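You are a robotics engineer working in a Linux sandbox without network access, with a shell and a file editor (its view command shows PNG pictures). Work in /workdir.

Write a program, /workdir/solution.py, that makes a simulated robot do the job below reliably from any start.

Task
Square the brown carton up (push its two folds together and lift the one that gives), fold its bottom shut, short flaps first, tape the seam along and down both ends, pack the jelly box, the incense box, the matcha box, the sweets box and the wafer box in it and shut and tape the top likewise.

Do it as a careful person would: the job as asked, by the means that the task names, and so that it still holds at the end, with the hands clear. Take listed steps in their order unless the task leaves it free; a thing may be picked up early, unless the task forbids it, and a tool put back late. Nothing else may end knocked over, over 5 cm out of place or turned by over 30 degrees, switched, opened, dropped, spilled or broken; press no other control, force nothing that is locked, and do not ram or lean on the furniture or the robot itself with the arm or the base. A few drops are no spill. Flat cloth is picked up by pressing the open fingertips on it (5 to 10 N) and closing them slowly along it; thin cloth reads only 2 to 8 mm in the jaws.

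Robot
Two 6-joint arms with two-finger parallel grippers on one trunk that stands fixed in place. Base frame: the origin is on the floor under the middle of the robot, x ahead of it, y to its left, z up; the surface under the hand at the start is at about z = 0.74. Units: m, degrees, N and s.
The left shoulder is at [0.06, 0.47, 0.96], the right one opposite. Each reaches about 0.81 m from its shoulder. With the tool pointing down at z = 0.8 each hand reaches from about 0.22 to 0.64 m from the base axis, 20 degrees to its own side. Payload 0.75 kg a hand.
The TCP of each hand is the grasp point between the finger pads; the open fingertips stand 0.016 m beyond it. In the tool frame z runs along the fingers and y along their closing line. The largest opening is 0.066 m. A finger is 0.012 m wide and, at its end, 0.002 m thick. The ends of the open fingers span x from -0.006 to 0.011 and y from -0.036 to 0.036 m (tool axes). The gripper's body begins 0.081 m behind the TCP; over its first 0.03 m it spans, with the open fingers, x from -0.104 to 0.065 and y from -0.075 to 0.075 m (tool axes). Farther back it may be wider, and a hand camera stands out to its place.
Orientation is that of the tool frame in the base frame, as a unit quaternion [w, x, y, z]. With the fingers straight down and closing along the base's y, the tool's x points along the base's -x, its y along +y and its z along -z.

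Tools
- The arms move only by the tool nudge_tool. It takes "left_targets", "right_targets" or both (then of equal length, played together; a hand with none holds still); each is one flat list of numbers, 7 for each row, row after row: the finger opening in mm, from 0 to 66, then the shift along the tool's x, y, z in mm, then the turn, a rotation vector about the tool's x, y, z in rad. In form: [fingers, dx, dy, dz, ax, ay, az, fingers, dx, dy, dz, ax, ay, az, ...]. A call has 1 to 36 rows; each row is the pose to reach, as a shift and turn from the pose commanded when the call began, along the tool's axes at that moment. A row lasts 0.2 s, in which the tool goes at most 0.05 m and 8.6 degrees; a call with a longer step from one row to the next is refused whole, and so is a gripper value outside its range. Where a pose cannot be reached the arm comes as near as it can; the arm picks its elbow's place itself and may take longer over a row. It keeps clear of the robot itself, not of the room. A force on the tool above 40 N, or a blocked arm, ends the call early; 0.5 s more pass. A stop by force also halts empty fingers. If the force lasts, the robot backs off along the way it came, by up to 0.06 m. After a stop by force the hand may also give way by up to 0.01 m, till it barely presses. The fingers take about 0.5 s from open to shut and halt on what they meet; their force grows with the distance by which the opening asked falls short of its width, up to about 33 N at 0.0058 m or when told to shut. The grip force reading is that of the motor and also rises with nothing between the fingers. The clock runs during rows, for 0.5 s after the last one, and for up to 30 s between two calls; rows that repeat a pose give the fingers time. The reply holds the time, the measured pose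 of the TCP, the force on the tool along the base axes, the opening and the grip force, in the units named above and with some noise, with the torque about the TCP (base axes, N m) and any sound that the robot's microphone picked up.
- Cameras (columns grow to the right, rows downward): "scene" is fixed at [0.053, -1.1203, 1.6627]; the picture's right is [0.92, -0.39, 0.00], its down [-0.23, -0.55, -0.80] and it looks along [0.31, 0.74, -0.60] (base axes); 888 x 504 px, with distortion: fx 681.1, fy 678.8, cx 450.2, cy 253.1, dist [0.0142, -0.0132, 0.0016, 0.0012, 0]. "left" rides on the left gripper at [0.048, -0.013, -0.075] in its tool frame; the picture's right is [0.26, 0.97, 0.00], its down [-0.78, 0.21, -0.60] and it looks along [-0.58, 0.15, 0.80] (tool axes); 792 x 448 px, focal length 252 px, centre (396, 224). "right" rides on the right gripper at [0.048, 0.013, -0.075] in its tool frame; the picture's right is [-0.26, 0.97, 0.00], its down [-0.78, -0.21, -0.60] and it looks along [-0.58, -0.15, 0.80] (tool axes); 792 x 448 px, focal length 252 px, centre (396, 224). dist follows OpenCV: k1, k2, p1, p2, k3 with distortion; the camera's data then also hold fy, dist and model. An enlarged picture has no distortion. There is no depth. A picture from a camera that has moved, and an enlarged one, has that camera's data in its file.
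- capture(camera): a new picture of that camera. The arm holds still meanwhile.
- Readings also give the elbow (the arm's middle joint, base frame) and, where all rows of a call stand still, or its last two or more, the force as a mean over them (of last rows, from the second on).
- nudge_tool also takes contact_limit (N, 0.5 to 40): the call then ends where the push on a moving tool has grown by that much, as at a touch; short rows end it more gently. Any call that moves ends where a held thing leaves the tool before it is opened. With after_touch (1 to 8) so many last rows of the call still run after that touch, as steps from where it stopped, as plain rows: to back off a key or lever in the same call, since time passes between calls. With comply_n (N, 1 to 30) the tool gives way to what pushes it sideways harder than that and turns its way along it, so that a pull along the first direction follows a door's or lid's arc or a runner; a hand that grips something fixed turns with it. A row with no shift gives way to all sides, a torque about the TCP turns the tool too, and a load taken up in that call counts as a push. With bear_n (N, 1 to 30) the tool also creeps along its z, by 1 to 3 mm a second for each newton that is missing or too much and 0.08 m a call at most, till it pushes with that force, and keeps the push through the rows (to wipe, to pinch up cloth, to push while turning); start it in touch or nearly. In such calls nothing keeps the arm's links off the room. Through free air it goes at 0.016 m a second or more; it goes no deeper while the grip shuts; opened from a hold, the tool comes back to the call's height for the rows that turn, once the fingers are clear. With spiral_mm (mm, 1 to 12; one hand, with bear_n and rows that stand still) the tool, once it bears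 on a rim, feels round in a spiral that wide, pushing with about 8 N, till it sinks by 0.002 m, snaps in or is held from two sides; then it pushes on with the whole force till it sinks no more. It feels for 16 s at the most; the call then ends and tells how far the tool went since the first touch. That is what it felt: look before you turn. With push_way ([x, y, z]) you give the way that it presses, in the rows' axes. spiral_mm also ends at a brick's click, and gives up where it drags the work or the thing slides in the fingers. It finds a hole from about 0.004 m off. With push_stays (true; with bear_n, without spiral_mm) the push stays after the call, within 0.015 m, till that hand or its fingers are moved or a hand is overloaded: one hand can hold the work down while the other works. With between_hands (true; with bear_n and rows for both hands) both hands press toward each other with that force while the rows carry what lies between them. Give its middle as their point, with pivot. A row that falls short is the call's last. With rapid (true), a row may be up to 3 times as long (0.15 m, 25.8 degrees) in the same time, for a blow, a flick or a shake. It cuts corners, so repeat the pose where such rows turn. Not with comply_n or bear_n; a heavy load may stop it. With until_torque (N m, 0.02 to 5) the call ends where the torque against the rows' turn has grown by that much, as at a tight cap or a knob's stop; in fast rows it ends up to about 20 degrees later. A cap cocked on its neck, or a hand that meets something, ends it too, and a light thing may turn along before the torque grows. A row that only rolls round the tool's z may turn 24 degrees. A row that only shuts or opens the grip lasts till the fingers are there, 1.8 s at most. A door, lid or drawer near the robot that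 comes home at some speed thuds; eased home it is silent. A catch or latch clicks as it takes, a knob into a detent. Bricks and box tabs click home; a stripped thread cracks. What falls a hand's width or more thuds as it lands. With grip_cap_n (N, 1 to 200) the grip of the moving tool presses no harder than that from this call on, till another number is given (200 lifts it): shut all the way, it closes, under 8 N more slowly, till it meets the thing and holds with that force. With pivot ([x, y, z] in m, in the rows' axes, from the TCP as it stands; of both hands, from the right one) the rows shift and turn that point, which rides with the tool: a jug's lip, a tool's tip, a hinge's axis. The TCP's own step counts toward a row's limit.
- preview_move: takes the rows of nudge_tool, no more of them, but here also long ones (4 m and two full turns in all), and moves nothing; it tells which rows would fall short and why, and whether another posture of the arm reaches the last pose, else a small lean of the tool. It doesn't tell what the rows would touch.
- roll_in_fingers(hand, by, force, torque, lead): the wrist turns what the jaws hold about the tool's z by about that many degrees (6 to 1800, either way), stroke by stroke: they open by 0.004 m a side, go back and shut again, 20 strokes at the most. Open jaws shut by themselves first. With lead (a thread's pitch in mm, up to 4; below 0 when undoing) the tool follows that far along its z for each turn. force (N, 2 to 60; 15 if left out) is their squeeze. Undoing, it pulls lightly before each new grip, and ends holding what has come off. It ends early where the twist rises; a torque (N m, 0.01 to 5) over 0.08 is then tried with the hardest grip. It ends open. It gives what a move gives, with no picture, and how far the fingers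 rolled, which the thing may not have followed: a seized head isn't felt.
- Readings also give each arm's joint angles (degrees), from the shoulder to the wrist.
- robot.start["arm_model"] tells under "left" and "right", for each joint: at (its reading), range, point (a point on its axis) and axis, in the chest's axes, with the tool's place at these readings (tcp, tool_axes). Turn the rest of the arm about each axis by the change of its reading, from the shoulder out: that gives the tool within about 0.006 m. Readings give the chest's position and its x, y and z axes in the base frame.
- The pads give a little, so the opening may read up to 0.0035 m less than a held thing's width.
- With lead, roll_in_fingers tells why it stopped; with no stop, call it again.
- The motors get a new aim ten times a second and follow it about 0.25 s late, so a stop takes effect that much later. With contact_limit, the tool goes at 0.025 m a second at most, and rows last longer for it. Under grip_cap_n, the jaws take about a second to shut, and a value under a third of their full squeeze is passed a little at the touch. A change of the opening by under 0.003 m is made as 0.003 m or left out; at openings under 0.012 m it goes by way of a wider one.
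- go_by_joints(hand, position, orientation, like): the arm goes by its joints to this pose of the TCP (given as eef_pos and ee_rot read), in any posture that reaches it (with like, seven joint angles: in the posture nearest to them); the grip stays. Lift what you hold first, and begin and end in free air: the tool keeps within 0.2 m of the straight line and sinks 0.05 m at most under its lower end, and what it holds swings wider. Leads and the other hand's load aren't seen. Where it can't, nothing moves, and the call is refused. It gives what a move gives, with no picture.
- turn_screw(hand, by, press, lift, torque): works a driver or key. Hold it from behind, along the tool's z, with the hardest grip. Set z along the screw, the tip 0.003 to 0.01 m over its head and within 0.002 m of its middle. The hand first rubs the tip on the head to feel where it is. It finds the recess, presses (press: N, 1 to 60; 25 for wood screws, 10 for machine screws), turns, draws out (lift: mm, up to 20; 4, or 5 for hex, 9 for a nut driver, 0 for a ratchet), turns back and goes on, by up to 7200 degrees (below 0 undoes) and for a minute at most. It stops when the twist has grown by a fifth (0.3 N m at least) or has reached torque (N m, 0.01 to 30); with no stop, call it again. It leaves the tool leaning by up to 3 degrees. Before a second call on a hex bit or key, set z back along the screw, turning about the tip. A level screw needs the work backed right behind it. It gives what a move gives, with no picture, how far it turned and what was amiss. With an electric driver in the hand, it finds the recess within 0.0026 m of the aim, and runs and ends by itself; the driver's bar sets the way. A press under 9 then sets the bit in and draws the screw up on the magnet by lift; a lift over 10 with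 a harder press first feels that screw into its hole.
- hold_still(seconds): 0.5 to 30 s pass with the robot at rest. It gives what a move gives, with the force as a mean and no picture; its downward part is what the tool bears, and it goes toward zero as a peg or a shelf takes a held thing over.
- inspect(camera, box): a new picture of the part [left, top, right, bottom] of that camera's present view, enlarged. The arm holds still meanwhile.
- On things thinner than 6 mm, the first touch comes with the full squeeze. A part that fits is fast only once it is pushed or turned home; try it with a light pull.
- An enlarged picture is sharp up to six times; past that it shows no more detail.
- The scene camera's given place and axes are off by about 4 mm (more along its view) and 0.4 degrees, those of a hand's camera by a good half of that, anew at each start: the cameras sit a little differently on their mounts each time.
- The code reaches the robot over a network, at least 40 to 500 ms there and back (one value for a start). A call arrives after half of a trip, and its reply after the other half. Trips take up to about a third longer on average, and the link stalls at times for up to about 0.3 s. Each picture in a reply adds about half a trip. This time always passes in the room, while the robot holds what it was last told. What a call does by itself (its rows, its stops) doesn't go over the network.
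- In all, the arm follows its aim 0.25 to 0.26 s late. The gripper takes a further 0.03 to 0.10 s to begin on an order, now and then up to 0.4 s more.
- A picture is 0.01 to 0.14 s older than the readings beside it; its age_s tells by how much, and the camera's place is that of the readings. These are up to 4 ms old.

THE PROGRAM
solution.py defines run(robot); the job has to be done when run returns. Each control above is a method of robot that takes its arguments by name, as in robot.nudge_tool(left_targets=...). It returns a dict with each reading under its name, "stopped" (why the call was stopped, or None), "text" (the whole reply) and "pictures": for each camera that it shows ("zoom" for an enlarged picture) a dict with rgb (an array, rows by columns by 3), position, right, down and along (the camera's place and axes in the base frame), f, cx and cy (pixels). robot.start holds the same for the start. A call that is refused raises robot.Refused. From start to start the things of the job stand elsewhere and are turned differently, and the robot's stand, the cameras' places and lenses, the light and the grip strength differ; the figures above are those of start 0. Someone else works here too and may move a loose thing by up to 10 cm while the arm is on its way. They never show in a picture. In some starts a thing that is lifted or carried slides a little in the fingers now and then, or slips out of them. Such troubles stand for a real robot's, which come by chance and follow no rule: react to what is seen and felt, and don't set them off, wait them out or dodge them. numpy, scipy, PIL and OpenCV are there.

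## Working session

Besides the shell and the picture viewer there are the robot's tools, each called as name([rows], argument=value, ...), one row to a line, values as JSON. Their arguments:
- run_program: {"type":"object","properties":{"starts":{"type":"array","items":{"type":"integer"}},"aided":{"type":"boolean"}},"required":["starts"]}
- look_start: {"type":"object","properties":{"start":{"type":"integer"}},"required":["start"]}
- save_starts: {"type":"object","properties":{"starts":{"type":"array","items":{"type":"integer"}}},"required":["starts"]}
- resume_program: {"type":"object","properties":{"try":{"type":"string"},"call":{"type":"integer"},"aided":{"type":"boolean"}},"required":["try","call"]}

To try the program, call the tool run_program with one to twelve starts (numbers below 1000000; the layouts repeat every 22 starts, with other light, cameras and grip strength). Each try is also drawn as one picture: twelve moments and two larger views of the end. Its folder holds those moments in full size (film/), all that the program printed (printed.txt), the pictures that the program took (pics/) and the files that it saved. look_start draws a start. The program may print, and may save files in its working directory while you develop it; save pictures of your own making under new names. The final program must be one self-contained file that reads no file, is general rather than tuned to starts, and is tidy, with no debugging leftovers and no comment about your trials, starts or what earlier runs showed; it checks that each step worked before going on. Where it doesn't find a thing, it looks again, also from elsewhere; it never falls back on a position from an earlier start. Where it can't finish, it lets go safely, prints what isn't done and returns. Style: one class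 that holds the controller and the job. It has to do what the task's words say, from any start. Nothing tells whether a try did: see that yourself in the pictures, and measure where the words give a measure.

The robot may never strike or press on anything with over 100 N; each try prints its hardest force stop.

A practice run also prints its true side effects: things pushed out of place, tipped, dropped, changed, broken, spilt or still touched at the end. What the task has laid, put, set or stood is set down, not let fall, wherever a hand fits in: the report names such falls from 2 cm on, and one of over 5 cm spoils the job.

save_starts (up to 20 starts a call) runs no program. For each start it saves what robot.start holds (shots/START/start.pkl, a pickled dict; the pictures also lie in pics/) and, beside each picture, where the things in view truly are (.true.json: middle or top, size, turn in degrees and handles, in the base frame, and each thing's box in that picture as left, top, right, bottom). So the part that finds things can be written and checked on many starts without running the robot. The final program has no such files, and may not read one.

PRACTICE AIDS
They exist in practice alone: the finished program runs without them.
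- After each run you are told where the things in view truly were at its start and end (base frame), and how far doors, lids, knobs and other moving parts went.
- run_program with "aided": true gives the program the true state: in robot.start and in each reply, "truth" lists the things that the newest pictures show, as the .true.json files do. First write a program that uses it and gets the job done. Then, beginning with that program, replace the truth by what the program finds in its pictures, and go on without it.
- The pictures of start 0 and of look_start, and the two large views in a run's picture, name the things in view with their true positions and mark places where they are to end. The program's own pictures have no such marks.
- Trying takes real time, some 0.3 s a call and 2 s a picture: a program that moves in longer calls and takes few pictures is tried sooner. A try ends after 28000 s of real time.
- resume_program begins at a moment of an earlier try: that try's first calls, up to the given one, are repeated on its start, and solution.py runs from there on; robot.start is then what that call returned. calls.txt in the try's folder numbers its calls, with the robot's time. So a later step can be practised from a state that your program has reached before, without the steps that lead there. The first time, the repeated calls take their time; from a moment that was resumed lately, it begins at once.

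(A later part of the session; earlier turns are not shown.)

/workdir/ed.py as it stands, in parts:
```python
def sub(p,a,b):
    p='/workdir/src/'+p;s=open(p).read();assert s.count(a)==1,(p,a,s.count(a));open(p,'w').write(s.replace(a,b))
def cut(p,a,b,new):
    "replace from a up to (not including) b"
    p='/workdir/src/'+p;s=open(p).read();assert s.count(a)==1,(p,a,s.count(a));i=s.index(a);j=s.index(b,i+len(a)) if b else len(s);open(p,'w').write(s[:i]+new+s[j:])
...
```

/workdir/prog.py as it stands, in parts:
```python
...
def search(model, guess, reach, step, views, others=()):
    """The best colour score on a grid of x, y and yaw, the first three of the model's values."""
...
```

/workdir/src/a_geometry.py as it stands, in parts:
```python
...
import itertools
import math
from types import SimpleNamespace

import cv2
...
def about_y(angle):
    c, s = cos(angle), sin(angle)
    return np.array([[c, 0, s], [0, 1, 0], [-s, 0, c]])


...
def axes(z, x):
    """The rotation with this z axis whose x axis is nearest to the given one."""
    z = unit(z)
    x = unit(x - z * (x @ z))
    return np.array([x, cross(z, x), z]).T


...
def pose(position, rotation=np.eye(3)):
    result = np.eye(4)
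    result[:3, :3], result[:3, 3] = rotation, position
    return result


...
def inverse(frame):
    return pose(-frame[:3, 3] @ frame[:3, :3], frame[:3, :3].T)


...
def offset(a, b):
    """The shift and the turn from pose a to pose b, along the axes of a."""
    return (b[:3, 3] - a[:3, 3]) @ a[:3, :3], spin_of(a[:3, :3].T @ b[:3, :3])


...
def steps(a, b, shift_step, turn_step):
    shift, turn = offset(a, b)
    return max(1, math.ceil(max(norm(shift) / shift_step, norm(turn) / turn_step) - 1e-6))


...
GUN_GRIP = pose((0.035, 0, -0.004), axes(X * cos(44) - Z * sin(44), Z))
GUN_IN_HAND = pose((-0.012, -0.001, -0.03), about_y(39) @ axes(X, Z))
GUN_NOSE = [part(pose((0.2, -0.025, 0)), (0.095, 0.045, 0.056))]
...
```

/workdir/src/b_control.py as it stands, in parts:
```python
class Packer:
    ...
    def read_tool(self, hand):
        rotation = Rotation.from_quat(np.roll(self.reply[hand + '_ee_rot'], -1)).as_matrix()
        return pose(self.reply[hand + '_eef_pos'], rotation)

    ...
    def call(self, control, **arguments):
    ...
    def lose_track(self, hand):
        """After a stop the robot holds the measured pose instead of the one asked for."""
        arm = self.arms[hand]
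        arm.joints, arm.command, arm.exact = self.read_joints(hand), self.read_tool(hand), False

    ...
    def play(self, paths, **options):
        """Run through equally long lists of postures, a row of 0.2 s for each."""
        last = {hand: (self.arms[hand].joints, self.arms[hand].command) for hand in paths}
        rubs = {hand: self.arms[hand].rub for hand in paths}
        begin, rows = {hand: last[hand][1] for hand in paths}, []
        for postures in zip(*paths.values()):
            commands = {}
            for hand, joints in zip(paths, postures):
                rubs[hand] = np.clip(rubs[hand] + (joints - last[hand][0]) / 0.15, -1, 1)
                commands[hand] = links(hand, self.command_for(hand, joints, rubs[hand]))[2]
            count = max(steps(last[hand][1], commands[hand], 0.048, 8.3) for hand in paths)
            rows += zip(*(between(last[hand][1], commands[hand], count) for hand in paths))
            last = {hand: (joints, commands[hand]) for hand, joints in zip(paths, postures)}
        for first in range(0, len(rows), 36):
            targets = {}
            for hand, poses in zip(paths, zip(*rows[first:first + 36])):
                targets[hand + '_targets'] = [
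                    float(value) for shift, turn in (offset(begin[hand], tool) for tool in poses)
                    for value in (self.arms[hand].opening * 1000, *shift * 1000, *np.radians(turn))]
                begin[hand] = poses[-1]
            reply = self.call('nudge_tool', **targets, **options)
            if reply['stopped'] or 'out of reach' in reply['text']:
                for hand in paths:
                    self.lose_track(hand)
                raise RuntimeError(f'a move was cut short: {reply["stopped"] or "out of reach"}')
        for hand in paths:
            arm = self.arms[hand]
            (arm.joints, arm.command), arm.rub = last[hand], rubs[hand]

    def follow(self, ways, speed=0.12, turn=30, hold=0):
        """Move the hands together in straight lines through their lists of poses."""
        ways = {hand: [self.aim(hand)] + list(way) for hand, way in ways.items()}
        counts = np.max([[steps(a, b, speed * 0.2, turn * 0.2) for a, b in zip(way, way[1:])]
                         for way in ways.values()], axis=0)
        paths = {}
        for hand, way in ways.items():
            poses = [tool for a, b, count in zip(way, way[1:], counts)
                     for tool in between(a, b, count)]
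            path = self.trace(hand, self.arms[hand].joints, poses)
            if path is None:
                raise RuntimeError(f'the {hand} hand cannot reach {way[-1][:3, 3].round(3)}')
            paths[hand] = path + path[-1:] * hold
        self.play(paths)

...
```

```bash
cd /workdir && cat src/f_square.py src/g_fold.py
```

```text
    # ------------------------------------------------------------ squaring the carton up

    def note_lying(self, values):
        self.lying = values
        self.things['carton'] = lying_carton(values)

    def carton_views(self, hands, target, pitch=50, reach=0.38, spread=0.7):
        return [self.look(hand, target, 42 * SIDE[hand], pitch, reach, spread) for hand in hands]

    def see_lying(self, hands, corners):
        """Find the lying carton again, and how far it is open."""
        others = self.obstacles('carton')
        for reach, spread in (((0.05, 0.05, 20), 0.7), ((0.15, 0.15, 60), 2.0)):
            views = self.carton_views(hands, lying(*self.lying)[:3, 3], 58, 0.4, spread)
            options = []
            for corner in corners:
                _, guess = search(lying_carton, vec(*self.lying[:3], corner), reach, (0.012, 0.012, 5),
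                                  views, others)
                options.append(search(lying_carton, guess, (0.012, 0.012, 5), (0.004, 0.004, 1.6),
                                      views, others))
            score, guess = max(options, key=lambda option: option[0])
            found = fit(lying_carton, guess, (0.008, 0.008, 3, 8 if guess[3] > FLAT else 0.01), views,
                        others, (0.012, 0.008, 0.005, 0.003, 0.002))
            if score > 0.25 * len(views) and found.share > 0.5:
                return self.note_lying(found.values)
        raise RuntimeError('the lying carton was not found')

    def drag_flat(self, goal, press):
        """Slide the flat carton toward x, y, yaw under the open fingers of the right hand.

        It only turns while it slides, so small circles lengthen the way where that is needed.
        """
        spot = vec(0.085, 0, 2 * BOARD)
        start, end = (apply(level(*values[:3]), spot) for values in (self.lying, goal))
        turn = wrap(goal[2] - self.lying[2])
        loops = max(0, math.ceil((abs(turn) * 0.007 - norm(end - start)) / 0.09))
        points = list(np.linspace(start, end, 6))
        points += [end + 0.015 * (heading(angle) - X) for angle in range(45, 360 * loops + 1, 45)]
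        lengths = np.cumsum([0] + [norm(b - a) + 1e-4 for a, b in zip(points, points[1:])])
        ways = []
        for facing in range(0, 360, 45):
            way = [tips_at(point - press * Z, leaning(heading(facing + turn * length / lengths[-1]), 0),
                           0.016) for point, length in zip(points, lengths)]
            ways.append([shifted(way[0], 0.06 * Z), *way, shifted(way[-1], 0.06 * Z)])
        way = max(ways, key=lambda way: min(self.entry('right', way[:7] + way[-2:])[0], 10)
                  + way[1][0, 0] + way[-1][0, 0])
        self.enter({'right': way}, WIDE)
        self.move('right', way[1], speed=0.06)
        self.move('right', *way[2:], speed=0.08)
        self.note_lying(vec(*goal, FLAT))

    @staticmethod
    def anchor_way(flat):
        """The left hand's way to where its shut fingers stand on the table behind the near fold."""
        frame = level(*flat[:3])
        tool = frame @ tips_at(vec(-0.12, 0, 0.002), axes(X * sin(48) - Z * cos(48), -Y), 0.016)
        return [shifted(tool, frame[:3, :3] @ by) for by in (vec(-0.05, 0, 0.1), vec(-0.008, 0, 0.015))] + [tool]

    @staticmethod
    def pusher(flat, corner, ahead, above=0.0):
        """The right hand with its tips at the far fold, or so far ahead, at this corner angle."""
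        tips = vec(0.1135 + WIDTH * cos(corner) - ahead, 0, 0.0074 + 0.144 * sin(corner) + above)
        return level(*flat[:3]) @ tips_at(tips, leaning(X, 25), 0.016)

    def bring_flat(self):
        """Slide the flat carton to a place at which both hands get at its folds."""
        goals = [vec(x, y, yaw) for x in (0.41, 0.43, 0.395) for yaw in (-90, -80, -100)
                 for y in (-0.15, -0.135, -0.122)]
        rooms = [self.room_at_fold(goal) for goal in goals]
        goal = goals[int(np.argmax(np.minimum(rooms, 0.02)))]
        press = 0.003
        for _ in range(8):
            miss = self.lying[:3] - goal
            if norm(miss[:2]) < 0.01 and abs(wrap(miss[2])) < 4:
                return
            before = self.lying
            try:
                self.drag_flat(goal - (0.02 if abs(wrap(miss[2])) > 35 else 0) * X, press)
            except RuntimeError as trouble:
                self.recover(trouble)
                press -= 0.004
            self.see_lying(['right'], [FLAT])
            if norm(((self.lying - before) * (1, 1, 0.002, 0))) < 0.3 * norm(miss * (1, 1, 0.002)):
                press += 0.002
        raise RuntimeError('the flat carton does not slide')

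    def room_at_fold(self, flat):
        tool = self.pusher(flat, 0, -0.017)
        return distance(apply(tool, np.concatenate(hand_hulls('right', WIDE))), self.obstacles('carton'))

    def open_flat(self, firmness, farthest):
        """Push the folds together, lift the one that gives and bend it past square to its stop."""
        flat, corner = self.lying, max(self.lying[3] - FLAT, 0)
        anchor, near = self.anchor_way(flat), self.pusher(flat, corner, -0.015)
        lift = [self.pusher(flat, angle, firmness) for angle in (corner, 5, 10, 20, 30, 45, 60, 75, 86)
                if angle >= corner]
        bend = [self.pusher(flat, angle, np.interp(angle, (115, 130, 165), (0.018, 0.015, -0.002)), -0.002)
                for angle in (100, 115, 130, farthest)]
        bend += [self.pusher(flat, angle, -0.002, -0.002) for angle in (135, 120)]
        away = [self.pusher(flat, 110, -0.002, 0.05), self.pusher(flat, 90, -0.05, 0.09)]
        push = [shifted(near, 0.1 * Z), shifted(near, 0.015 * Z), near]
        self.enter({'left': anchor}, 0)
        self.enter({'right': push + lift + bend + away}, WIDE)
        self.follow({'left': anchor[1:2], 'right': push[1:2]})
        self.follow({'left': anchor[2:], 'right': push[2:]}, speed=0.03, hold=1)
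        self.move('right', lift[0], speed=0.03)
        self.move('right', *lift[1:], speed=0.05)
        self.move('left', shifted(anchor[2], 0.02 * Z - 0.05 * heading(flat[2])),
                  shifted(anchor[0], 0.1 * Z - 0.06 * heading(flat[2])))
        self.note_lying(vec(*flat[:3], 90))
        with contextlib.suppress(RuntimeError):
            self.move('right', *bend[:4], speed=0.05, hold=20)
        self.move('right', *bend[4:], *away, speed=0.08)

    def square_up(self):
        for firmness, farthest in ((0.023, 145), (0.028, 152), (0.02, 158), (0.032, 165)):
            if self.lying[3] < 10:
                self.bring_flat()
            if len(self.flats) < 2:
                self.calibrate(self.lying, 5)
            self.open_flat(firmness, farthest)
            self.see_lying(HANDS, [FLAT, 20, 35, 50, 65, 80, 90, 100])
            if abs(self.lying[3] - 90) < 7:
                return
        raise RuntimeError('the carton does not stay square')

    def stand_way(self):
        """The right hand's way that pinches the lying tube's upper wall and stands it on the bench."""
        start, ways = lying(*self.lying), []
        pinch = heading(self.lying[3]) * WIDTH / 2 + vec(0, BOARD / 2, LONG_HINGE)
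        for turn, side in itertools.product((180, -180), (X, -X)):
            grips = [pose(pinch + back * Z, axes(-Z * cos(dip) - Y * sin(dip), side))
                     for dip, back in ((28, 0.108), (28, 0.05), (25, 0.005), (3, 0))]
            goal = BENCH[ON_FLAPS] + (-0.01, 0, turn)
            frames = [shifted(start, 0.03 * Z)]
            frames += [pose((0.41, -0.15, 0.9), about_y(pitch) @ axes(-X, -Y)) for pitch in range(0, 90, 15)]
            frames += [level(*place, 0.9) for place in np.linspace((0.41, -0.15, -90), goal, 7)]
            frames += [level(*goal, ON_FLAPS - 0.001), level(*goal, ON_FLAPS + 0.1)]
            ways.append([start @ grip for grip in grips] + [frame @ grips[-1] for frame in frames])
        return max(ways, key=lambda way: self.entry('right', way)[0])

    def pinch_card(self, *hands):
        for hand in hands:
            self.arms[hand].opening = 0
        self.play({hand: [self.arms[hand].joints] * 4 for hand in hands})
        if not all(0.001 < self.read_opening(hand) < 0.008 for hand in hands):
            raise RuntimeError('the carton is not in the fingers')

    def stand_up(self):
        """Stand the lying tube up, its bottom upward."""
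        way = self.stand_way()
        self.go_home('left')
        self.enter({'right': way}, WIDE)
        self.move('right', *way[1:4], speed=0.08)
        self.pinch_card('right')
        self.move('right', *way[4:-2], speed=0.09)
        self.move('right', way[-2], speed=0.05)
        self.grip('right', 0.03)
        self.move('right', way[-1])
        self.note_standing(ON_FLAPS, vec(*BENCH[ON_FLAPS], 90, 0, 0, 0, 0))

    # ------------------------------------------------------------ the standing carton

    def note_standing(self, height, values):
        """Keep x, y, yaw, the corner angle and the near, right, far and left flaps' angles."""
        if wrap(values[2] + 65) ** 2 > 90 ** 2:
            values = vec(*values[:2], values[2] + 180, values[3], *np.roll(values[4:], 2))
        self.height, self.standing = height, vec(*values[:2], wrap(values[2]), *values[3:])
        self.carton = level(*self.standing[:3], height)
        self.things['carton'] = standing_carton(height, self.standing)

    def expect(self, place=None, **flaps):
        """Note what a move should have made of the carton."""
        values = self.standing.copy()
        values[:3] = values[:3] if place is None else place
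        for name, angle in flaps.items():
            values[4 + FLAPS.index(name)] = angle
        self.note_standing(self.height, values)

    def flap(self, name):
        return self.standing[4 + FLAPS.index(name)]

    def see_standing(self):
        """Find the standing carton again, with the angles of its flaps."""
        model, others = functools.partial(standing_carton, self.height), self.obstacles('carton')
        views = self.carton_views(HANDS, self.carton[:3, 3] + 0.04 * Z, 48, 0.38)
        found = fit(model, self.standing, (0.008, 0.008, 3, 3, 8, 8, 8, 8), views, others,
                    (0.012, 0.008, 0.005, 0.003, 0.002))
        self.note_standing(self.height, found.values)

    def at_corner(self, hand, slant, tilt, press):
        """In the carton's frame, open fingers astride of the hand's own upright edge."""
        out = SIDE[hand] * heading(-slant)
        corner = SIDE[hand] * vec(0.1135 - 0.033 * sin(slant), 0.033 * cos(slant) - 0.0785, 0)
        rotation, height = leaning(out, tilt), 0.8515 if self.height == ON_FLAPS else 0.81
        return tips_at(corner + out * (0.003 - press) - 0.003 * rotation[:, 0]
                       + (height - self.height) * Z, rotation, 0.016)

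    def cage_way(self, hand, goal):
        """A hand's way when the carton is slid to x, y, yaw between both."""
        frames = [level(*place, self.height) for place in np.linspace(self.standing[:3], goal, 6)]
        ways = []
        for tilt, slant in itertools.product((55, 48), (35, 25, 45, 18)):
            off, on = (self.at_corner(hand, slant, tilt, press) for press in (-0.04, 0.004))
            ways.append([shifted(frames[0] @ off, 0.07 * Z), frames[0] @ off,
                         *(frame @ on for frame in frames),
                         frames[-1] @ off, shifted(frames[-1] @ off, 0.07 * Z)])
        return self.best_way(hand, ways, WIDE)

    def best_way(self, hand, ways, opening, target='carton'):
        """The first of the ways that is easy to follow and clear of all but its target."""
        def ease(way):
            return min(self.entry(hand, way)[0], 6)
        ways = sorted(ways, key=ease, reverse=True)
        return next((way for way in ways if self.is_open(hand, way, opening, [target])), ways[0])

    def stretch(self, ways, first, last=None, **options):
        """Follow a stretch of each hand's way."""
        self.follow({hand: way[first:last] for hand, way in ways.items()}, **options)

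    def is_at(self, goal, within=0.01):
        return steps(self.carton, level(*goal, self.height), within, 6) == 1

    def slide_carton(self, goal):
        ways = {hand: self.cage_way(hand, goal) for hand in HANDS}
        self.enter(ways, WIDE)
        self.stretch(ways, 1, 2)
        self.stretch(ways, 2, 3, speed=0.05)
        self.stretch(ways, 3, 8, speed=0.06, turn=15)
        self.expect(goal)
        self.stretch(ways, 8)

    def true_up(self):
        """Pinch both short flaps of the open tube and bring it, square, to the bench."""
        goal, ways = vec(*BENCH[ON_FLAPS], 92), {}
        for hand in HANDS:
            options, slope = [], self.flap(hand)
            for facing, tilt in itertools.product((0, 180), (0, 15)):
                def pinch(x, y, yaw, corner, back=0.0):
                    wall = level(x, y, yaw, ON_FLAPS) @ pose(
                        SIDE[hand] * X * (LENGTH + BOARD) / 2 + SHORT_HINGE * Z, about_z(corner - 90))
                    return (wall @ pose((0, 0, 0), about_y(-SIDE[hand] * slope) @ spin(tilt * X))
                            @ pose((0.035 + back) * Z, leaning(heading(facing - 90), 0)))
                options.append([pinch(*self.standing[:4], 0.08),
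                                *(pinch(*stop) for stop in np.linspace(self.standing[:4], goal, 5)),
                                pinch(*goal, 0.08)])
            ways[hand] = self.best_way(hand, options, 0.04)
        self.enter(ways, 0.04)
        self.stretch(ways, 1, 2, speed=0.08)
        self.pinch_card(*HANDS)
        self.stretch(ways, 2, 6, speed=0.05, turn=15, hold=2)
        self.note_standing(ON_FLAPS, vec(*goal, *self.standing[4:]))
        for hand in HANDS:
            self.grip(hand, 0.03)
        self.stretch(ways, 6)

    def bring_carton(self, goal):
        self.persist('slide the carton', functools.partial(self.slide_carton, goal), lambda: self.is_at(goal))

    def persist(self, what, step, is_done, tries=4):
        """Take a step with the standing carton and look at it, until it is done."""
        for _ in range(tries):
            if is_done():
                return
            try:
                step()
            except RuntimeError as trouble:
                self.recover(trouble)
            self.see_standing()
        if not is_done():
            raise TimeoutError(f'could not {what}')

    # ------------------------------------------------------------ folding the flaps

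    def at_flap(self, name, angle, rotation, radius, off, along=0.0):
        """The tips so far up a flap and off its outer face, when the flap is at this angle."""
        k = FLAPS.index(name)
        out = heading(90 * k - 90)
        hinge = out * LENGTH / 2 + Z * SHORT_HINGE if k % 2 else out * WIDTH / 2 + Z * LONG_HINGE
        return self.carton @ tips_at(hinge + along * X + radius * (Z * cos(angle) - out * sin(angle))
                                     + off * (out * cos(angle) + Z * sin(angle)), rotation)

    def bend_short_flaps(self):
        """Bend both short flaps in at once, so far that they stay nearly shut."""
        ways = {}
        for hand in HANDS:
            out = SIDE[hand] * X
            arc = [self.at_flap(hand, angle, leaning(out, np.interp(angle, (0, 60, 90, 138), (8, 44, 45, 37))),
                                np.interp(angle, (90, 138), (0.05, 0.043)), 0.009)
                   for angle in (0, 30, 60, 90, 115, 138, 115, 90, 60)]
            aside = shifted(arc[0], self.carton[:3, :3] @ out * 0.025)
            ways[hand] = [shifted(aside, 0.06 * Z), aside, *arc,
                          shifted(arc[-1], self.carton[:3, :3] @ out * 0.03 + 0.05 * Z)]
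        self.enter(ways, 0.05)
        self.stretch(ways, 1, 2)
        self.stretch(ways, 2, 8, speed=0.07)
        self.wait(5)
        self.expect(left=74, right=74)
        self.stretch(ways, 8, speed=0.1)

    def long_flap_way(self, name):
        """The way of the left hand that folds the near flap, or of the right for the far one."""
        hand, out, along = ('left', -Y, -0.06) if name == 'near' else ('right', Y, 0.03)
        away, ways = self.carton[:3, :3] @ out, []
        for turn, tilt in ((-60, 32), (-70, 32), (-50, 32), (-60, 26), (-45, 26)):
            arc = [self.at_flap(name, angle, leaning(about_z(turn) @ out, tilt), 0.058, 0.008, along)
                   for angle in (0, 30, 65, 105)]
            aside = shifted(arc[0], away * (0.018 + 0.07 * sin(max(-self.flap(name), 0))) - 0.008 * Z)
            start = shifted(aside, 0.06 * Z if name == 'near' else 0.03 * Z + 0.13 * self.carton[:3, 0])
            ways.append([start, aside, *arc, shifted(arc[-1], 0.07 * Z + 0.02 * away)])
        return self.best_way(hand, ways, 0)

    def wedge_tool(self, above, along=0.0):
        return self.carton @ tips_at(vec(along, 0.035, SHORT_HINGE + above), leaning(-Y, 0), 0.016)

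    def wedge_short_flaps(self):
        """Spread the right hand's fingers between the short flaps and take these down level."""
        above, angles = 0.011, np.arange(-20, 21, 0.5)
        self.move('right', self.wedge_tool(above), speed=0.05)
        self.grip('right', WIDE)
        for _ in range(14):
            tips = apply(inverse(self.carton) @ self.tool('right'), 0.016 * Z)[2] - SHORT_HINGE
            gaps = (LENGTH - 2 * FLAP * np.cos(np.radians(angles))
                    - 0.77 * (BOARD + FLAP * np.sin(np.radians(angles)) - tips))
            rise = angles[np.abs(gaps - self.read_opening('right')).argmin()]
            if rise <= -3:
                return
            while self.arms['right'].opening > self.read_opening('right') + 0.004:
                self.arms['right'].opening -= 0.003
            above -= 0.005 if rise > 8 else 0.003
            self.move('right', self.wedge_tool(above), speed=0.03)
        raise RuntimeError('the short flaps slipped from the fingers')

    def fold_near_flap(self):
        """Fold the near flap over the short ones while they are held level, and keep it down."""
        way, wedge = self.long_flap_way('near'), [self.wedge_tool(0.06, 0.15), self.wedge_tool(0.05)]
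        self.enter({'left': way}, 0)
        self.enter({'right': wedge + [self.wedge_tool(-0.02)]}, 0.05)
        self.follow({'left': way[1:2], 'right': wedge[1:]})
        self.wedge_short_flaps()
        self.move('left', *way[2:-1], speed=0.05)
        self.expect(near=90, left=88, right=88)
        self.grip('right', 0.03)
        self.move('right', self.wedge_tool(0.05), wedge[0])
        return way[-1]

    def fold_flaps(self):
        ends = {}
        if max(self.flap('near'), self.flap('far')) < 35:
            if self.height == UPRIGHT:
                self.bring_carton(BENCH[UPRIGHT])
            else:
                self.persist('stand the carton square', self.true_up, lambda: (
                    self.is_at(BENCH[ON_FLAPS], 0.017) and abs(self.standing[3] - 90) < 3.5))
            if min(self.flap('left'), self.flap('right')) < 62:
                return self.bend_short_flaps()
            ends['left'] = [self.fold_near_flap()]
        for hand, name in zip(HANDS, ('near', 'far')):
            if self.flap(name) < 35:
                way = self.long_flap_way(name)
                self.enter({hand: way}, 0)
                self.move(hand, way[1])
                self.move(hand, *way[2:-1], speed=0.05)
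                ends[hand] = way[-1:]
        self.wait(5)
        self.expect(near=52, far=52, left=88, right=88)
        return self.follow(ends, speed=0.05)

    def shut_end(self):
        """Fold the upper end shut, short flaps first."""
        self.persist('fold the flaps', self.fold_flaps, lambda: self.standing[4:].min() >= 35, 8)
```

```bash
cd /workdir && cat src/h_tape.py src/i_pack.py; cat lab.py; cat solution.py; cat ed.py build.sh
```

```text
    # ------------------------------------------------------------ taping

    def gun_way(self, grip):
        """The way down to the lying gun, a little askew where the wrist needs it."""
        ways = []
        for roll, flatter in itertools.product((0, 4, -4, 8, -8), (0, 10, 20)):
            tool = self.gun_home @ grip @ pose((0, 0, 0), about_z(roll))
            ways.append([shifted(tool, height * Z) @ pose((0, 0, 0), about_y(flatter * height / 0.13))
                         for height in (0.13, 0.05, 0)])
        return self.best_way('right', ways, WIDE, 'gun')

    def take_gun(self):
        """Grip the gun's handle so that its rear comes to bear on the palm, and lift it."""
        self.go_home('left')
        for _ in range(4):
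            way, planned = self.gun_way(GUN_GRIP), self.gun_home
            self.enter({'right': way}, WIDE)
            for station in way[1:]:
                if not self.spot_gun([self.picture('right')], 0.024, 10):
                    self.find_gun()
                    break
                if steps(planned, self.gun_home, 0.008, 3) > 1:
                    break
                self.move('right', self.gun_home @ inverse(planned) @ station, speed=0.08, hold=1)
            else:
                break
        else:
            raise RuntimeError('the tape gun does not lie still')
        self.grip('right', 0, grip_cap_n=200)
        self.wait(1)
        self.check_gun()
        del self.things['gun']
        self.note_held_gun(GUN_IN_HAND)
        self.move('right', *way[1::-1], speed=0.06)
        self.check_gun()

    def note_held_gun(self, in_hand):
        self.gun_in_hand = in_hand
        self.arms['right'].load = placed(in_hand, GUN + GUN_NOSE)

    def check_gun(self):
        if not 0.012 < self.read_opening('right') < 0.028:
            raise RuntimeError('the tape gun is not in the fingers')

    def put_gun_back(self):
        way = self.gun_way(inverse(self.gun_in_hand))
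        self.enter({'right': way})
        self.move('right', way[1])
        self.move('right', shifted(way[2], 0.002 * Z), speed=0.05, hold=1)
        self.arms['right'].load = []
        self.things['gun'] = placed(self.gun_home, GUN + GUN_NOSE)
        self.grip('right', 0.05)
        self.move('right', *way[1::-1])

    def tape_way(self, carton, *stages):
        """The right hand's poses for these stages of the roller's path."""
        grip = pose(-ROLLER) @ inverse(self.gun_in_hand)
        return [carton @ pose(vec(along, 0, above) / 1000 + (LONG_HINGE + BOARD) * Z,
                              about_y(dip) @ axes(-Y, X)) @ grip
                for stage in stages for along, above, dip in TAPE_PATH[stage]]

    @staticmethod
    def holding_way(carton):
        """The left hand's way: astride of the seam to keep it shut, then beside it."""
        top = LONG_HINGE + BOARD
        astride = [tips_at(vec(-0.05, 0, top + above), leaning(-X, 35)) for above in (0.07, -0.012, 0.04)]
        beside = [tips_at(vec(-0.04, 0.056, top + above), leaning(heading(131), 40))
                  for above in (0.03, -0.012)]
        return [carton @ tool for tool in astride + beside] + [
            carton @ shifted(beside[0], 0.06 * Z + 0.05 * heading(131))]

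    def taping_place(self):
        """A place for the carton at which both hands can follow their ways."""
        def ease(place):
            carton = level(*place, self.height)
            way = self.tape_way(carton, *TAPE_PATH)
            least, joints = self.entry('right', way)
            if joints is None:
                return -9
            gun = outline_points([p for tool in way for p in placed(tool @ self.gun_in_hand, GUN + GUN_NOSE)])
            return min(least, self.entry('left', self.holding_way(carton))[0],
                       distance(gun, self.obstacles('carton')) * 500, 8)
        return max((vec(x, y, yaw) for yaw in (-40, -32) for x in (0.385, 0.405)
                    for y in (-0.14, -0.12, -0.17)), key=ease)

    def lay_tape(self):
        """Run the gun up one end, along the seam and down the other end, and cut the tape."""
        self.take_gun()
        holding = self.holding_way(self.carton)
        self.enter({'right': self.tape_way(self.carton, *TAPE_PATH)})
        self.see_held_gun()
        self.enter({'left': holding}, WIDE)
        self.move('left', holding[1], speed=0.05)
        self.move('right', *self.tape_way(self.carton, 'approach'))
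        self.move('right', *self.tape_way(self.carton, 'first end'), speed=0.03, turn=12)
        self.move('left', holding[2])
        self.arms['left'].opening = 0
        self.move('left', *holding[3:5], speed=0.08)
        self.move('right', *self.tape_way(self.carton, 'seam', 'second end', 'cut'), speed=0.03, turn=12)
        self.move('right', *self.tape_way(self.carton, 'leave'), speed=0.06, turn=20)
        self.expect(near=90, far=90, left=90, right=90)
        self.move('left', holding[5])
        self.put_gun_back()

    def see_held_gun(self):
        gun = self.aim('right') @ self.gun_in_hand
        self.look('left', apply(gun, GUN[1].pose[:3, 3]), -45, 40, 0.35)

    def tape_end(self):
        self.gun_in_hand = GUN_IN_HAND
        self.bring_carton(self.taping_place())
        self.lay_tape()
        self.see_standing()

    # ------------------------------------------------------------ turning over and packing

    @staticmethod
    def at_end(hand, tilt, press):
        """Open fingers against the hand's own end wall, around a point on the carton's axis."""
        out = SIDE[hand] * X
        rotation = leaning(-out, -tilt)
        return tips_at(out * (0.1145 - press) - 0.003 * rotation[:, 0], rotation, 0.016)

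    def turning_way(self, hand, place, roll):
        """A hand's way when the carton is lifted by its ends and rolled over about its length."""
        def at(height, turned, tilt, press=0.01):
            return level(*place, height) @ pose((0, 0, 0), spin(turned * X)) @ self.at_end(hand, tilt, press)
        first, last = at(0.832, 0, 79, -0.02), at(0.829, roll, 98, -0.02)
        return [shifted(first, 0.1 * Z), first, at(0.832, 0, 79), at(0.872, 0, 85),
                *(at(0.955, turned, 90) for turned in np.linspace(0, roll, 7)),
                at(0.869, roll, 98), at(0.829, roll, 98), last, shifted(last, 0.14 * Z)]

    def turn_over(self):
        """Roll the carton from its open flaps onto its taped bottom."""
        places = [vec(x, y, -90) for y in (-0.09, -0.11, -0.13, -0.15) for x in (0.37, 0.39)]
        self.bring_carton(next((place for place in places if all(
            self.is_open(hand, self.turning_way(hand, place, -180), WIDE, ['carton']) for hand in HANDS)),
            places[-1]))
        ways = {hand: self.turning_way(hand, self.standing[:3], -180) for hand in HANDS}
        self.enter(ways, WIDE)
        self.stretch(ways, 1, 2)
        self.stretch(ways, 2, 3, speed=0.04)
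        self.stretch(ways, 3, 13, speed=0.06, turn=35)
        self.note_standing(UPRIGHT, vec(*self.standing[:3], 90, 0, 0, 0, 0))
        self.stretch(ways, 13, 14, speed=0.04)
        self.stretch(ways, 14)
        self.see_standing()

    def splay_long_flaps(self):
        """Bend both long flaps outward at once, to make room for a hand between them."""
        ways = {}
        for hand, name in zip(HANDS, ('far', 'near')):
            rotation = leaning(-SIDE[hand] * X, -35)
            arc = [self.at_flap(name, angle, rotation, 0.055, -0.008, -SIDE[hand] * 0.01)
                   for angle in (18, 0, -25, -50, -75, -40, -10)]
            ways[hand] = [shifted(arc[0], 0.06 * Z), *arc,
                          shifted(arc[-1], 0.08 * Z + 0.06 * SIDE[hand] * self.carton[:3, 0])]
        self.enter(ways, 0)
        self.stretch(ways, 1, 6, speed=0.05)
        self.wait(3)
        self.expect(near=-30, far=-30)
        self.stretch(ways, 6, speed=0.08)

    def over_floor(self, along, above):
        """The left hand upright in the carton, its tips so far along it and above its floor."""
        return self.carton @ tips_at(vec(along, -0.008, above - SHORT_HINGE + 0.0015), leaning(-Y, 0))

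    def pack_box(self, name, along, lift, pushed):
        """Stand a box across the carton, on its floor or lifted onto others, and push it along."""
        size = self.boxes[name].size
        grips = [shifted(grip, (size[2] / 2 - 0.014) * Z) for grip in self.box_grips()[:2]]
        grip = next((grip for grip in grips if self.can_hold('left', name, self.boxes[name].values, grip)), None)
        if grip is None:
            raise RuntimeError(f'the {name} box cannot be gripped from above')
        if not self.take_box('left', name, grip):
            return
        self.shift('left', 0.06 * Z, speed=0.1)
        rest = lift + size[2] - 0.014
        way = [self.over_floor(-0.02, 0.212), self.over_floor(min(along, 0.005), 0.11),
               self.over_floor(along, rest + 0.045), self.over_floor(along, rest + 0.004)]
        self.enter({'left': way})
        self.check_hold('left', name)
        self.picture('left')
        self.move('left', *way[1:3], speed=0.08)
        self.move('left', way[3], speed=0.04, hold=1)
        self.arms['left'].load = []
        self.grip('left', min(size[1] + 0.009, WIDE), grip_cap_n=200)
        self.move('left', way[2], speed=0.06)
        if pushed:
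            side = np.sign(pushed)
            self.arms['left'].opening = 0
            behind = along - side * (size[1] / 2 + 0.018)
            self.move('left', self.over_floor(behind, rest + 0.045), hold=2)
            self.move('left', self.over_floor(behind, rest), speed=0.06)
            face = pushed - side * (size[1] / 2 + 0.008)
            reach = side * min(abs(face), 0.022)
            self.move('left', self.over_floor(reach, rest), speed=0.04)
            for opening in np.arange(0.014, 2 * abs(face - reach) + 0.003, 0.012):
                self.grip('left', min(opening, WIDE))
            self.grip('left', min(2 * abs(face - reach), WIDE))
            self.move('left', self.over_floor(reach - side * 0.004, rest + 0.045), speed=0.06)
        self.move('left', *way[1::-1])
        self.grip('left', WIDE)
        self.picture('left')

    def pack(self):
        self.bring_carton(BENCH[UPRIGHT])
        self.persist('splay the long flaps', self.splay_long_flaps,
                     lambda: max(self.flap('near'), self.flap('far')) < -20)
        for name, along, lift, pushed in PACKING:
            self.pack_box(name, along, lift, pushed)
"dev harness: logs calls, pictures and truth around prog.Packer"
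import sys,pickle,time,glob,traceback
sys.path.insert(0,'/workdir')
from prog import *
import prog
np.set_printoptions(precision=4,suppress=True,linewidth=170)
fm=lambda v,n=0:'None' if v is None else ','.join(f'{x:.{n}f}' for x in np.ravel(v))
class Lab(Packer):
    quiet=False
    def __init__(s,robot,state=None):
        if state:
            r,t=state.split(':');s.__dict__.update(pickle.load(open(glob.glob(f'/workdir/runs/{r}{"" if "_" in r else "_*"}/st_{t}.pkl')[0],'rb')));s.robot=robot
        else:
            s.n=0;s.T={};s.now={};s.k=0;s.note(robot.start);super().__init__(robot)
    def note(s,r):
        if 'truth' in r: s.now={t['name'].replace('brown carton ',''):t for t in r['truth']};s.T.update(s.now)
        for l in r['text'].split('\n'):
            if any(k in l.lower() for k in('sound','heard','stop','short')) and not l.startswith('stops so') and not(s.quiet and set(l.replace(',','').split()[1:])=={'rip'}): print(f'   !{s.n}',l[:170])
    def call(s,control,**a):
        s.n+=1;r=super().call(control,**a);s.note(r)
        if 'out of reach' in r['text'] or r.get('stopped'): print('     q',*[fm(s.read_joints(h))+' F'+fm(r[h+'_ft_force']) for h in HANDS if h+'_targets' in a])
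        return r
    def picture(s,camera):
        v=super().picture(camera);d={k:x for k,x in vars(v).items() if k in('name','given','pose','rgb','focal','centre','dist','joints','table')}
        d['mask']=np.packbits(np.isnan(v.log[...,0]));d['truth']=dict(s.T);d['now']=list(s.now);d['call']=s.n;d['tag']=getattr(s,'tag','')
        pickle.dump(d,open(f'v{s.n:04d}_{camera}.pkl','wb'));return v
    def save(s,name):
        pickle.dump({k:v for k,v in vars(s).items() if k!='robot'},open(f'st_{name}.pkl','wb'));print(f'[{name} call {s.n} t={s.reply["clock"]:.0f}]')
def loadv(f):
    d=pickle.load(open(f,'rb'));v=SimpleNamespace(**d);v.log=np.log(v.rgb.astype(np.float32)+6);v.log[np.unpackbits(v.mask)[:v.log[...,0].size].reshape(v.log.shape[:2])>0]=np.nan;v.file=f
    v.tint=cv2.GaussianBlur(v.log,(0,0),1.0)@np.float32([[1,1],[-1.9,0],[0.9,-1]]);return v
def views(run,pat='*'):
    V=[loadv(f) for f in sorted(glob.glob(f'/workdir/runs/{run}{"" if "_" in run else "_*"}/v{pat}.pkl'))];t={}
    for v in V:
        if not hasattr(v,'table'):
            L=t.setdefault(v.name,[])
            if len(L)<5: L.append(commonest(table_tints(v,[])))
            v.table=np.median(L,axis=0)
    return V
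def draw(v,shape,others=(),col=(0,0,255),im=None):
    im=v.rgb.copy() if im is None else im
    for u in project(v,rims(shape)[0][seen_rims(v,shape,list(others))]):
        if np.abs(u).max()<3000: cv2.circle(im,(int(u[0]*4-2),int(u[1]*4-2)),3,col,-1,cv2.LINE_AA,2)
    return im
def sheet(ims,cols=3,w=528,crop=None):
    from PIL import Image
    ims=[i[crop[1]:crop[3],crop[0]:crop[2]] if crop else i for i in ims];h=int(w*ims[0].shape[0]/ims[0].shape[1]);ims=[cv2.resize(i,(w,h),interpolation=cv2.INTER_AREA) for i in ims];ims+=[ims[0]*0]*(-len(ims)%cols)
    Image.fromarray(np.vstack([np.hstack(ims[k:k+cols]) for k in range(0,len(ims),cols)])).save('/workdir/v/a.png')
class Fake:
    "kinematic stand-in for the robot"
    class Refused(Exception): pass
    def __init__(s,k):
        s.start=pickle.load(open(f'/workdir/shots/{k}/start.pkl','rb'));s.r={k:v for k,v in s.start.items() if k!='pictures'};s.r['text']='';s.t=0
        s.q={h:np.delete(vec(*s.r[h+'_joint angles']),2) for h in HANDS};s.mount={h:inverse(links(h,s.q[h])[2])@camera_frame(s.start['pictures'][h]) for h in HANDS}
    def out(s):
        for h in HANDS:
            q=s.q[h]+sag(h,s.q[h]);T=links(h,q)[2];s.r[h+'_joint angles']=list(np.insert(q,2,0));s.r[h+'_eef_pos']=list(T[:3,3]);s.r[h+'_ee_rot']=list(np.roll(Rotation.from_matrix(T[:3,:3]).as_quat(),1))
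        s.r['clock']=s.t;return dict(s.r)
    def go_by_joints(s,hand,position,orientation,like): q=np.delete(vec(*like),2);s.t+=1+np.abs(q-s.q[hand]).max()/45;s.q[hand]=q;return s.out()
    def hold_still(s,seconds): s.t+=seconds;return s.out()
    def nudge_tool(s,**a):
        for h in HANDS:
            if h+'_targets' in a:
                T=links(h,s.q[h])[2];rows=np.reshape(a[h+'_targets'],(-1,7))
                for r in rows: s.q[h]=min(solve(h,T@pose(r[1:4]/1000,spin(np.degrees(r[4:])))),key=lambda q:np.abs(q-s.q[h]).max())
                s.r[h+'_opening']=r[0]/1000
        s.t+=0.2*len(rows)+0.8;return s.out()
    def capture(s,camera):
        p=dict(s.start['pictures'][camera])
        if camera in HANDS: T=links(camera,s.q[camera]+sag(camera,s.q[camera]))[2]@s.mount[camera];p.update(position=T[:3,3],right=T[:3,0],down=T[:3,1],along=T[:3,2])
        return dict(pictures={camera:p},text='')
def cal(k):
    V=views(f'065_start{k}');s=Packer(Fake(k));E,flat=pickle.load(open(f'runs/065_start{k}/cal.pkl','rb'))
    for h in HANDS: s.arms[h].errors=E[h] if isinstance(E,dict) else E[HANDS.index(h)]
    for v in V[1:]: v.pose=s.true_camera(v.name,v.joints,v.given)
    return s,V,flat
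def cparts(w,fl={}):
    TH=BOARD;e=vec(cos(w),0,sin(w));c0=vec(-.11,0,TH/2);c1=vec(.11,0,TH/2);c2=c1+.15*e;c3=c0+.15*e;out={}
    for n,a,b,hh in(('front',c0,c1,.0505),('right',c1,c2,.0465),('back',c2,c3,.0505),('left',c3,c0,.0465)):
        t=unit(b-a);inn=np.cross(t,Y);m=(a+b)/2-inn*TH/2;out[n+' wall' if n!='front' else 'brown carton']=m
        for e_,sg in(('top',1),('bottom',-1)):
            k=f'{n} {e_} flap';f=fl.get(k,0);out[k]=m+vec(0,sg*hh,0)+.0382*(vec(0,sg,0)*cos(f)+inn*sin(f))
    return out
def ctrue(N,w0=90):
    "true carton from truth: root, axes, corner, middle"
    w=next((t['now'] if n!='back wall' else 180-t['now'] for n,t in N.items() if n.endswith('wall')),w0)
    P=cparts(w,{n:t['now'] for n,t in N.items() if 'flap' in n});ks=[k for k in P if k in N]
    if len(ks)<3: return None
    A=np.array([P[k] for k in ks]);B=np.array([N[k]['centre'] for k in ks]);R=Rotation.align_vectors(B-B.mean(0),A-A.mean(0))[0].as_matrix();c=B.mean(0)-R@A.mean(0)
    return c,R,w,c+R@vec(.075*cos(w),0,.075*sin(w)+BOARD/2)
def ctext(N):
    r=ctrue(N)
    if r is None: return 'unseen'
    c,R,w,m=r;up=int(np.abs(R[2]).argmax())
    return (f'root {fm(c[:2]*1000)}' if up==2 else f'mid {fm(m*1000)}')+f' yaw {bearing(R[:,0]):.1f} {"-+"[int(R[2,up]>0)]}{"uvn"[up]} tilt {np.degrees(np.arccos(abs(R[2,up]))):.0f} w {w:.0f} '+' '.join(f"{''.join(x[0] for x in n.split()[:2])}={t['now']:.0f}" for n,t in sorted(N.items()) if 'flap' in n and abs(t['now'])>2.5)
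def traced(cls,names):
    "print a line after each of these methods"
    for name,show in names.items():
        def wrapm(f,name,show):
            def g(s,*a,**k):
                try: r=f(s,*a,**k)
                except RuntimeError as e: print(f'#{s.n} {name} RAISED {e}');raise
                x=show(s,r,*a)
                if x is not None: print(f'#{s.n} {name} {x}')
                return r
            return g
        setattr(cls,name,wrapm(getattr(cls,name),name,show))
def boxerr(s,n):
    t=s.T.get(n+' box');b=s.boxes[n]
    return f"{fm((b.values[:2]-t['centre'][:2])*1000)},{wrap(b.values[2]-t['yaw'],180):.0f}"+(f" tilt{t['tilt']}" if t['tilt'] else '') if t else '?'
def gtext(g): z=g[:3,2];return f'{np.degrees(np.arctan2(z[0],-z[2])):.0f}/{np.degrees(np.arcsin(z[1])):.0f}'
traced(Lab,{'shift_box':lambda s,r,n,h,g,p:f'{n} {h[0]} {gtext(g)} off {fm((s.boxes[n].values-p)[:2]*1000)},{wrap((s.boxes[n].values-p)[2],180):.0f} err {boxerr(s,n)}',
 'sweep_box':lambda s,r,n,h,w,p:f'{n} {h[0]} off {fm((s.boxes[n].values-p)[:2]*1000)},{wrap((s.boxes[n].values-p)[2],180):.0f} err {boxerr(s,n)}',
 'tug_box':lambda s,r,n,h,g,p:f'{n} {h[0]} {gtext(g)} pull {fm(p*1000)} now {fm(s.boxes[n].values*(1000,1000,1))} err {boxerr(s,n)}',
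 'find_boxes':lambda s,r,*N:' '.join(f'{n[0]}:{boxerr(s,n)}' for n in N),
 'see_lying':lambda s,r,*a:f'{fm(s.lying*(1000,1000,1,1))} | {ctext(s.now)}','calibrate':lambda s,r,*a:f'{fm(s.lying*(1000,1000,1,1),1)} | {ctext(s.now)}'})

def strue(N,old):
    "truth as standing values"
    r=ctrue(N,old[3])
    if r is None: return None
    c,R,w,m=r
    if abs(R[2,1])<.9: return None
    end='top' if R[2,1]>0 else 'bottom';yaw=bearing(R[:,0]);v=vec(m[0],m[1],yaw,w if end=='bottom' else 180-w,*[np.nan]*4)
    if wrap(yaw+65)**2>8100: v[2]=wrap(yaw+180)
    for n,t in N.items():
        if n.endswith(end+' flap'):
            P=cparts(w);o=R@(P[n.split()[0]+' wall' if not n.startswith('front') else 'brown carton']-vec(.075*cos(w),0,.075*sin(w)));v[4+int(round((bearing(o)-v[2]+90)/90))%4]=t['now']
    return v
def _see(s,f=Lab.see_standing):
    s.tag=dict(height=s.height,before=s.standing.copy(),others=s.obstacles('carton'));f(s);s.tag='';t=strue(s.now,s.standing)
    if t is None: print(f'#{s.n} see',fm(s.standing*SC),'|',ctext(s.now));return
    t=np.where(np.isnan(t),s.standing,t);print(f'#{s.n} true',fm(t*SC),'err',fm((s.standing-t)*SC))
    if getattr(s,'cheat',0): s.note_standing(s.height,t-s.bias)
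SC=vec(1000,1000,1,1,1,1,1,1);Lab.see_standing=_see;Lab.bias=0
def why(s,h,way):
    "postures along a way, both branches, ignoring slack"
    P=filled(way)
    for q in s.postures(h,way[0]):
        o=[]
        for T in P:
            S=s.postures(h,T)
            if not S: o.append('OUT '+fm(T[:3,3]*1000));break
            q1=min(S,key=lambda x:np.abs(x-q).max());j=np.abs(q1-q).max();q=q1
            if any(T is W or np.allclose(T,W,atol=1e-6) for W in way): o.append(f'{slack(h,q):.0f}'+(f'({fm(q)})' if slack(h,q)<3 or abs(q[4])<5 else ''))
            if j>70: o.append('JUMP')
        print(h,*o)

def gtrue(s):
    "true gun in the right hand: H (mm), theta, a"
    g=s.now.get('red tape gun')
    if not g: return 'gun unseen'
    B=inverse(s.tool('right'));H=apply(B,vec(*g['handles'][0]));v=apply(B,vec(*g['centre']))-H
    return f"H {fm(H*1000)} th {np.degrees(np.arctan2(v[0],v[2])):.1f} a {np.degrees(np.arcsin(abs(v[1])/norm(v)))-10:.1f} o {s.read_opening('right')*1000:.1f}"
def btrue(s,n):
    t=s.now.get(n+' box')
    return f"{n} {fm(apply(inverse(s.carton),vec(*t['centre']))*1000)} yaw {wrap(t['yaw']-s.standing[2]-90,180):.0f} tilt {t['tilt']}" if t else n+' unseen'
traced(Lab,{'see_held_gun':lambda s,r,*a:gtrue(s),'take_gun':lambda s,r,*a:gtrue(s),'pack_box':lambda s,r,n,*a:'; '.join(btrue(s,k) for k in BOXES if k not in s.things or k==n)+' | '+ctext(s.now),
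 'wedge_short_flaps':lambda s,r,*a:ctext(s.now)})
Lab.quiet=True
import sys;sys.path.insert(0,'/workdir')
from lab import *
def run(robot):
    s=Lab(robot,'072:shut');s.cheat=1
    try:
        s.tape_end();s.save('taped');s.turn_over();s.save('over');s.pack();s.save('packed')
    except (RuntimeError,TimeoutError) as e: print('FAILED',e)
def sub(p,a,b):
    p='/workdir/src/'+p;s=open(p).read();assert s.count(a)==1,(p,a,s.count(a));open(p,'w').write(s.replace(a,b))
def cut(p,a,b,new):
    "replace from a up to (not including) b"
    p='/workdir/src/'+p;s=open(p).read();assert s.count(a)==1,(p,a,s.count(a));i=s.index(a);j=s.index(b,i+len(a)) if b else len(s);open(p,'w').write(s[:i]+new+s[j:])
G,V,C,K,B='a_geometry.py','a_vision.py','b_control.py','c_calibrate.py','e_boxes.py'
#!/bin/bash
cd /workdir/src && cat a_geometry.py a_vision.py b_control.py $(ls [c-z]_*.py 2>/dev/null) > /workdir/prog.py
```

```bash
cd /workdir && ls runs | tail -5; ls runs/074*; tail -12 runs/074*/calls.txt | cut -c1-700; cat runs/074*/printed.txt | cut -c1-300
```

```text
070_start0
071_start0
072_start0
073_start0
074_start0
calls.txt
film
film.png
pics
printed.txt
solution.py
v0297_left.pkl
v0301_right.pkl
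v0307_right.pkl
v0309_right.pkl
v0317_left.pkl
323 883.3 s nudge_tool
324 886.5 s nudge_tool
325 894.5 s nudge_tool
326 902.4 s nudge_tool
327 906.8 s nudge_tool
328 912.8 s nudge_tool
329 914.6 s nudge_tool
330 923.2 s nudge_tool
331 929.0 s nudge_tool
332 930.6 s nudge_tool
333 932.5 s nudge_tool
334 934.5 s nudge_tool
#301 true 387,-142,-39,87,52,89,51,89 err -3,2,0,1,1,1,-1,-1
#313 take_gun H -19,1,-32 th 37.8 a -0.2 o 21.7
#317 see_held_gun H -16,-2,-32 th 37.6 a 0.5 o 21.7
   !328 heard: snap
   !334 right hand out of reach, approached as far as the arm can: row 1 (row 1: the arm can't take that pose from this posture; short by 0.0 m and 3.0 degrees)
     q -34,29,150,146,53,-1 F0,0,1
FAILED a move was cut short: out of reach
```

```bash
cd /workdir && grep -h "out of reach" runs/*/printed.txt | cut -c1-330 | sed 's/^ *//' | sort | uniq | tail -30
```

```text
! left hand out of reach, approached as far as the arm can: row 1 (row 1: the arm can't take that pose from this posture; short by 0.009 m and 4.0 degrees)
! left hand out of reach, approached as far as the arm can: row 1 (row 1: the arm would meet the robot's body; short by 0.007 m and 0.0 degrees)
! left hand out of reach, approached as far as the arm can: row 1 (row 1: the arm would meet the robot's body; short by 0.013 m and 0.0 degrees)
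! left hand out of reach, approached as far as the arm can: row 1 (row 1: the arm would meet the robot's body; short by 0.019 m and 0.0 degrees)
! left hand out of reach, approached as far as the arm can: row 19 (row 19: the arm would meet the robot's body; short by 0.008 m and 5.0 degrees)
! left hand out of reach, approached as far as the arm can: row 2 (row 2: the arm would meet the robot's body; short by 0.006 m and 0.0 degrees)
! left hand out of reach, approached as far as the arm can: row 3 (row 3: the arm would meet the robot's body; short by 0.002 m and 5.0 degrees)
! left hand out of reach, approached as far as the arm can: row 3 (row 3: the arm would meet the robot's body; short by 0.005 m and 0.0 degrees)
! left hand out of reach, approached as far as the arm can: row 9 (row 9: the arm would meet the robot's body; short by 0.003 m and 0.0 degrees)
! right hand out of reach, approached as far as the arm can: row 1 (row 1: joint 5 at its end (1 is at the shoulder); short by 0.025 m and 1.0 degrees)
! right hand out of reach, approached as far as the arm can: row 10 (row 10: joint 6 at its end (1 is at the shoulder); short by 0.009 m and 8.0 degrees)
! right hand out of reach, approached as far as the arm can: row 9 (row 9: joint 5 at its end (1 is at the shoulder); short by 0.008 m and 1.0 degrees)
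!334 right hand out of reach, approached as far as the arm can: row 1 (row 1: the arm can't take that pose from this posture; short by 0.0 m and 3.0 degrees)
!43 right hand out of reach, approached as far as the arm can: row 28 (row 28: the arm would meet the robot's body; short by 0.014 m and 7.0 degrees)
!44 right hand out of reach, approached as far as the arm can: row 1 (row 1: the arm would meet the robot's body; short by 0.006 m and 5.0 degrees)
!44 right hand out of reach, approached as far as the arm can: row 2 (row 2: the arm would meet the robot's body; short by 0.007 m and 8.0 degrees)
#304 take_gun RAISED the way from [ 0.388 -0.576  0.895] is out of reach for the right hand
#43 calibrate RAISED a move was cut short: out of reach
FAILED a move was cut short: out of reach
FAILED the way from [ 0.239 -0.104  0.892] is out of reach for the right hand
FAILED the way from [ 0.388 -0.576  0.895] is out of reach for the right hand
Trouble: the way from [ 0.535 -0.097  1.037] is out of reach for the right hand
```

```bash
cd /workdir && cat > /tmp/e.py <<'EOF'
import sys;sys.path.insert(0,'/workdir')
from ed import *
cut(C,"        for first in range(0, len(rows), 36):","        for hand in paths:\n            arm = self.arms[hand]\n            (arm.joints",'''        while rows:
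            done = self.send(begin, rows[:36], options)
            begin, rows = dict(zip(paths, rows[done - 1])), rows[done:]
''')
sub(C,"    def follow(self, ways,",'''    def send(self, begin, rows, options):
        """Send rows of poses for the hands that are commanded to begin, and tell how many ran."""
        targets = {hand + '_targets': [
            float(value) for shift, turn in (offset(begin[hand], tool) for tool in poses)
            for value in (self.arms[hand].opening * 1000, *shift * 1000, *np.radians(turn))]
            for hand, poses in zip(begin, zip(*rows))}
        reply = self.call('nudge_tool', **targets, **options)
        if not reply['stopped'] and 'out of reach' not in reply['text']:
            return len(rows)
        short = re.search(r'row (\\d+):[^;]*; short by ([\\d.]+) m and ([\\d.]+) deg', reply['text'])
        if reply['stopped'] or not short or float(short[2]) > 0.006 or float(short[3]) > 5:
            for hand in begin:
                self.lose_track(hand)
            raise RuntimeError(f'a move was cut short: {reply["stopped"] or "out of reach"}')
        for hand in begin:
            self.arms[hand].exact = False
        return min(int(short[1]), len(rows), key=lambda count: sum(
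            steps(tool, self.read_tool(hand), 0.002, 1) for hand, tool in zip(begin, rows[count - 1])))

    def follow(self, ways,''')
sub(G,"import math\n","import math\nimport re\n")
sub(G,"GUN_IN_HAND = pose((-0.012, -0.001, -0.03), about_y(39) @ axes(X, Z))","GUN_IN_HAND = pose((-0.015, -0.001, -0.031), about_y(38) @ axes(X, Z))")
EOF
python /tmp/e.py && ./build.sh && python -c "
from lab import *
print(GUN_IN_HAND, inverse(GUN_GRIP))"; sed -n 100,112p src/b_control.py
```

```text
[[ 0.6157  0.      0.788  -0.015 ]
 [ 0.     -1.      0.     -0.001 ]
 [ 0.788   0.     -0.6157 -0.031 ]
 [ 0.      0.      0.      1.    ]] [[ 0.6947  0.      0.7193 -0.0214]
 [ 0.     -1.      0.      0.    ]
 [ 0.7193  0.     -0.6947 -0.028 ]
 [ 0.      0.      0.      1.    ]]
        arm = self.arms[hand]
        arm.joints, arm.command, arm.exact = self.read_joints(hand), self.read_tool(hand), False

    def jump(self, hand, joints):
        """Go to a posture by the joints, which also ties the commanded pose down again."""
        arm = self.arms[hand]
        rub = np.clip(arm.rub + (joints - arm.joints) / 0.15, -1, 1)
        asked = self.command_for(hand, joints, rub)
        command = links(hand, asked)[2]
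        reply = self.call('go_by_joints', hand=hand, position=command[:3, 3].tolist(),
                          orientation=np.roll(Rotation.from_matrix(command[:3, :3]).as_quat(),
                                              1).tolist(),
                          like=np.insert(asked, 2, 0).tolist())
```

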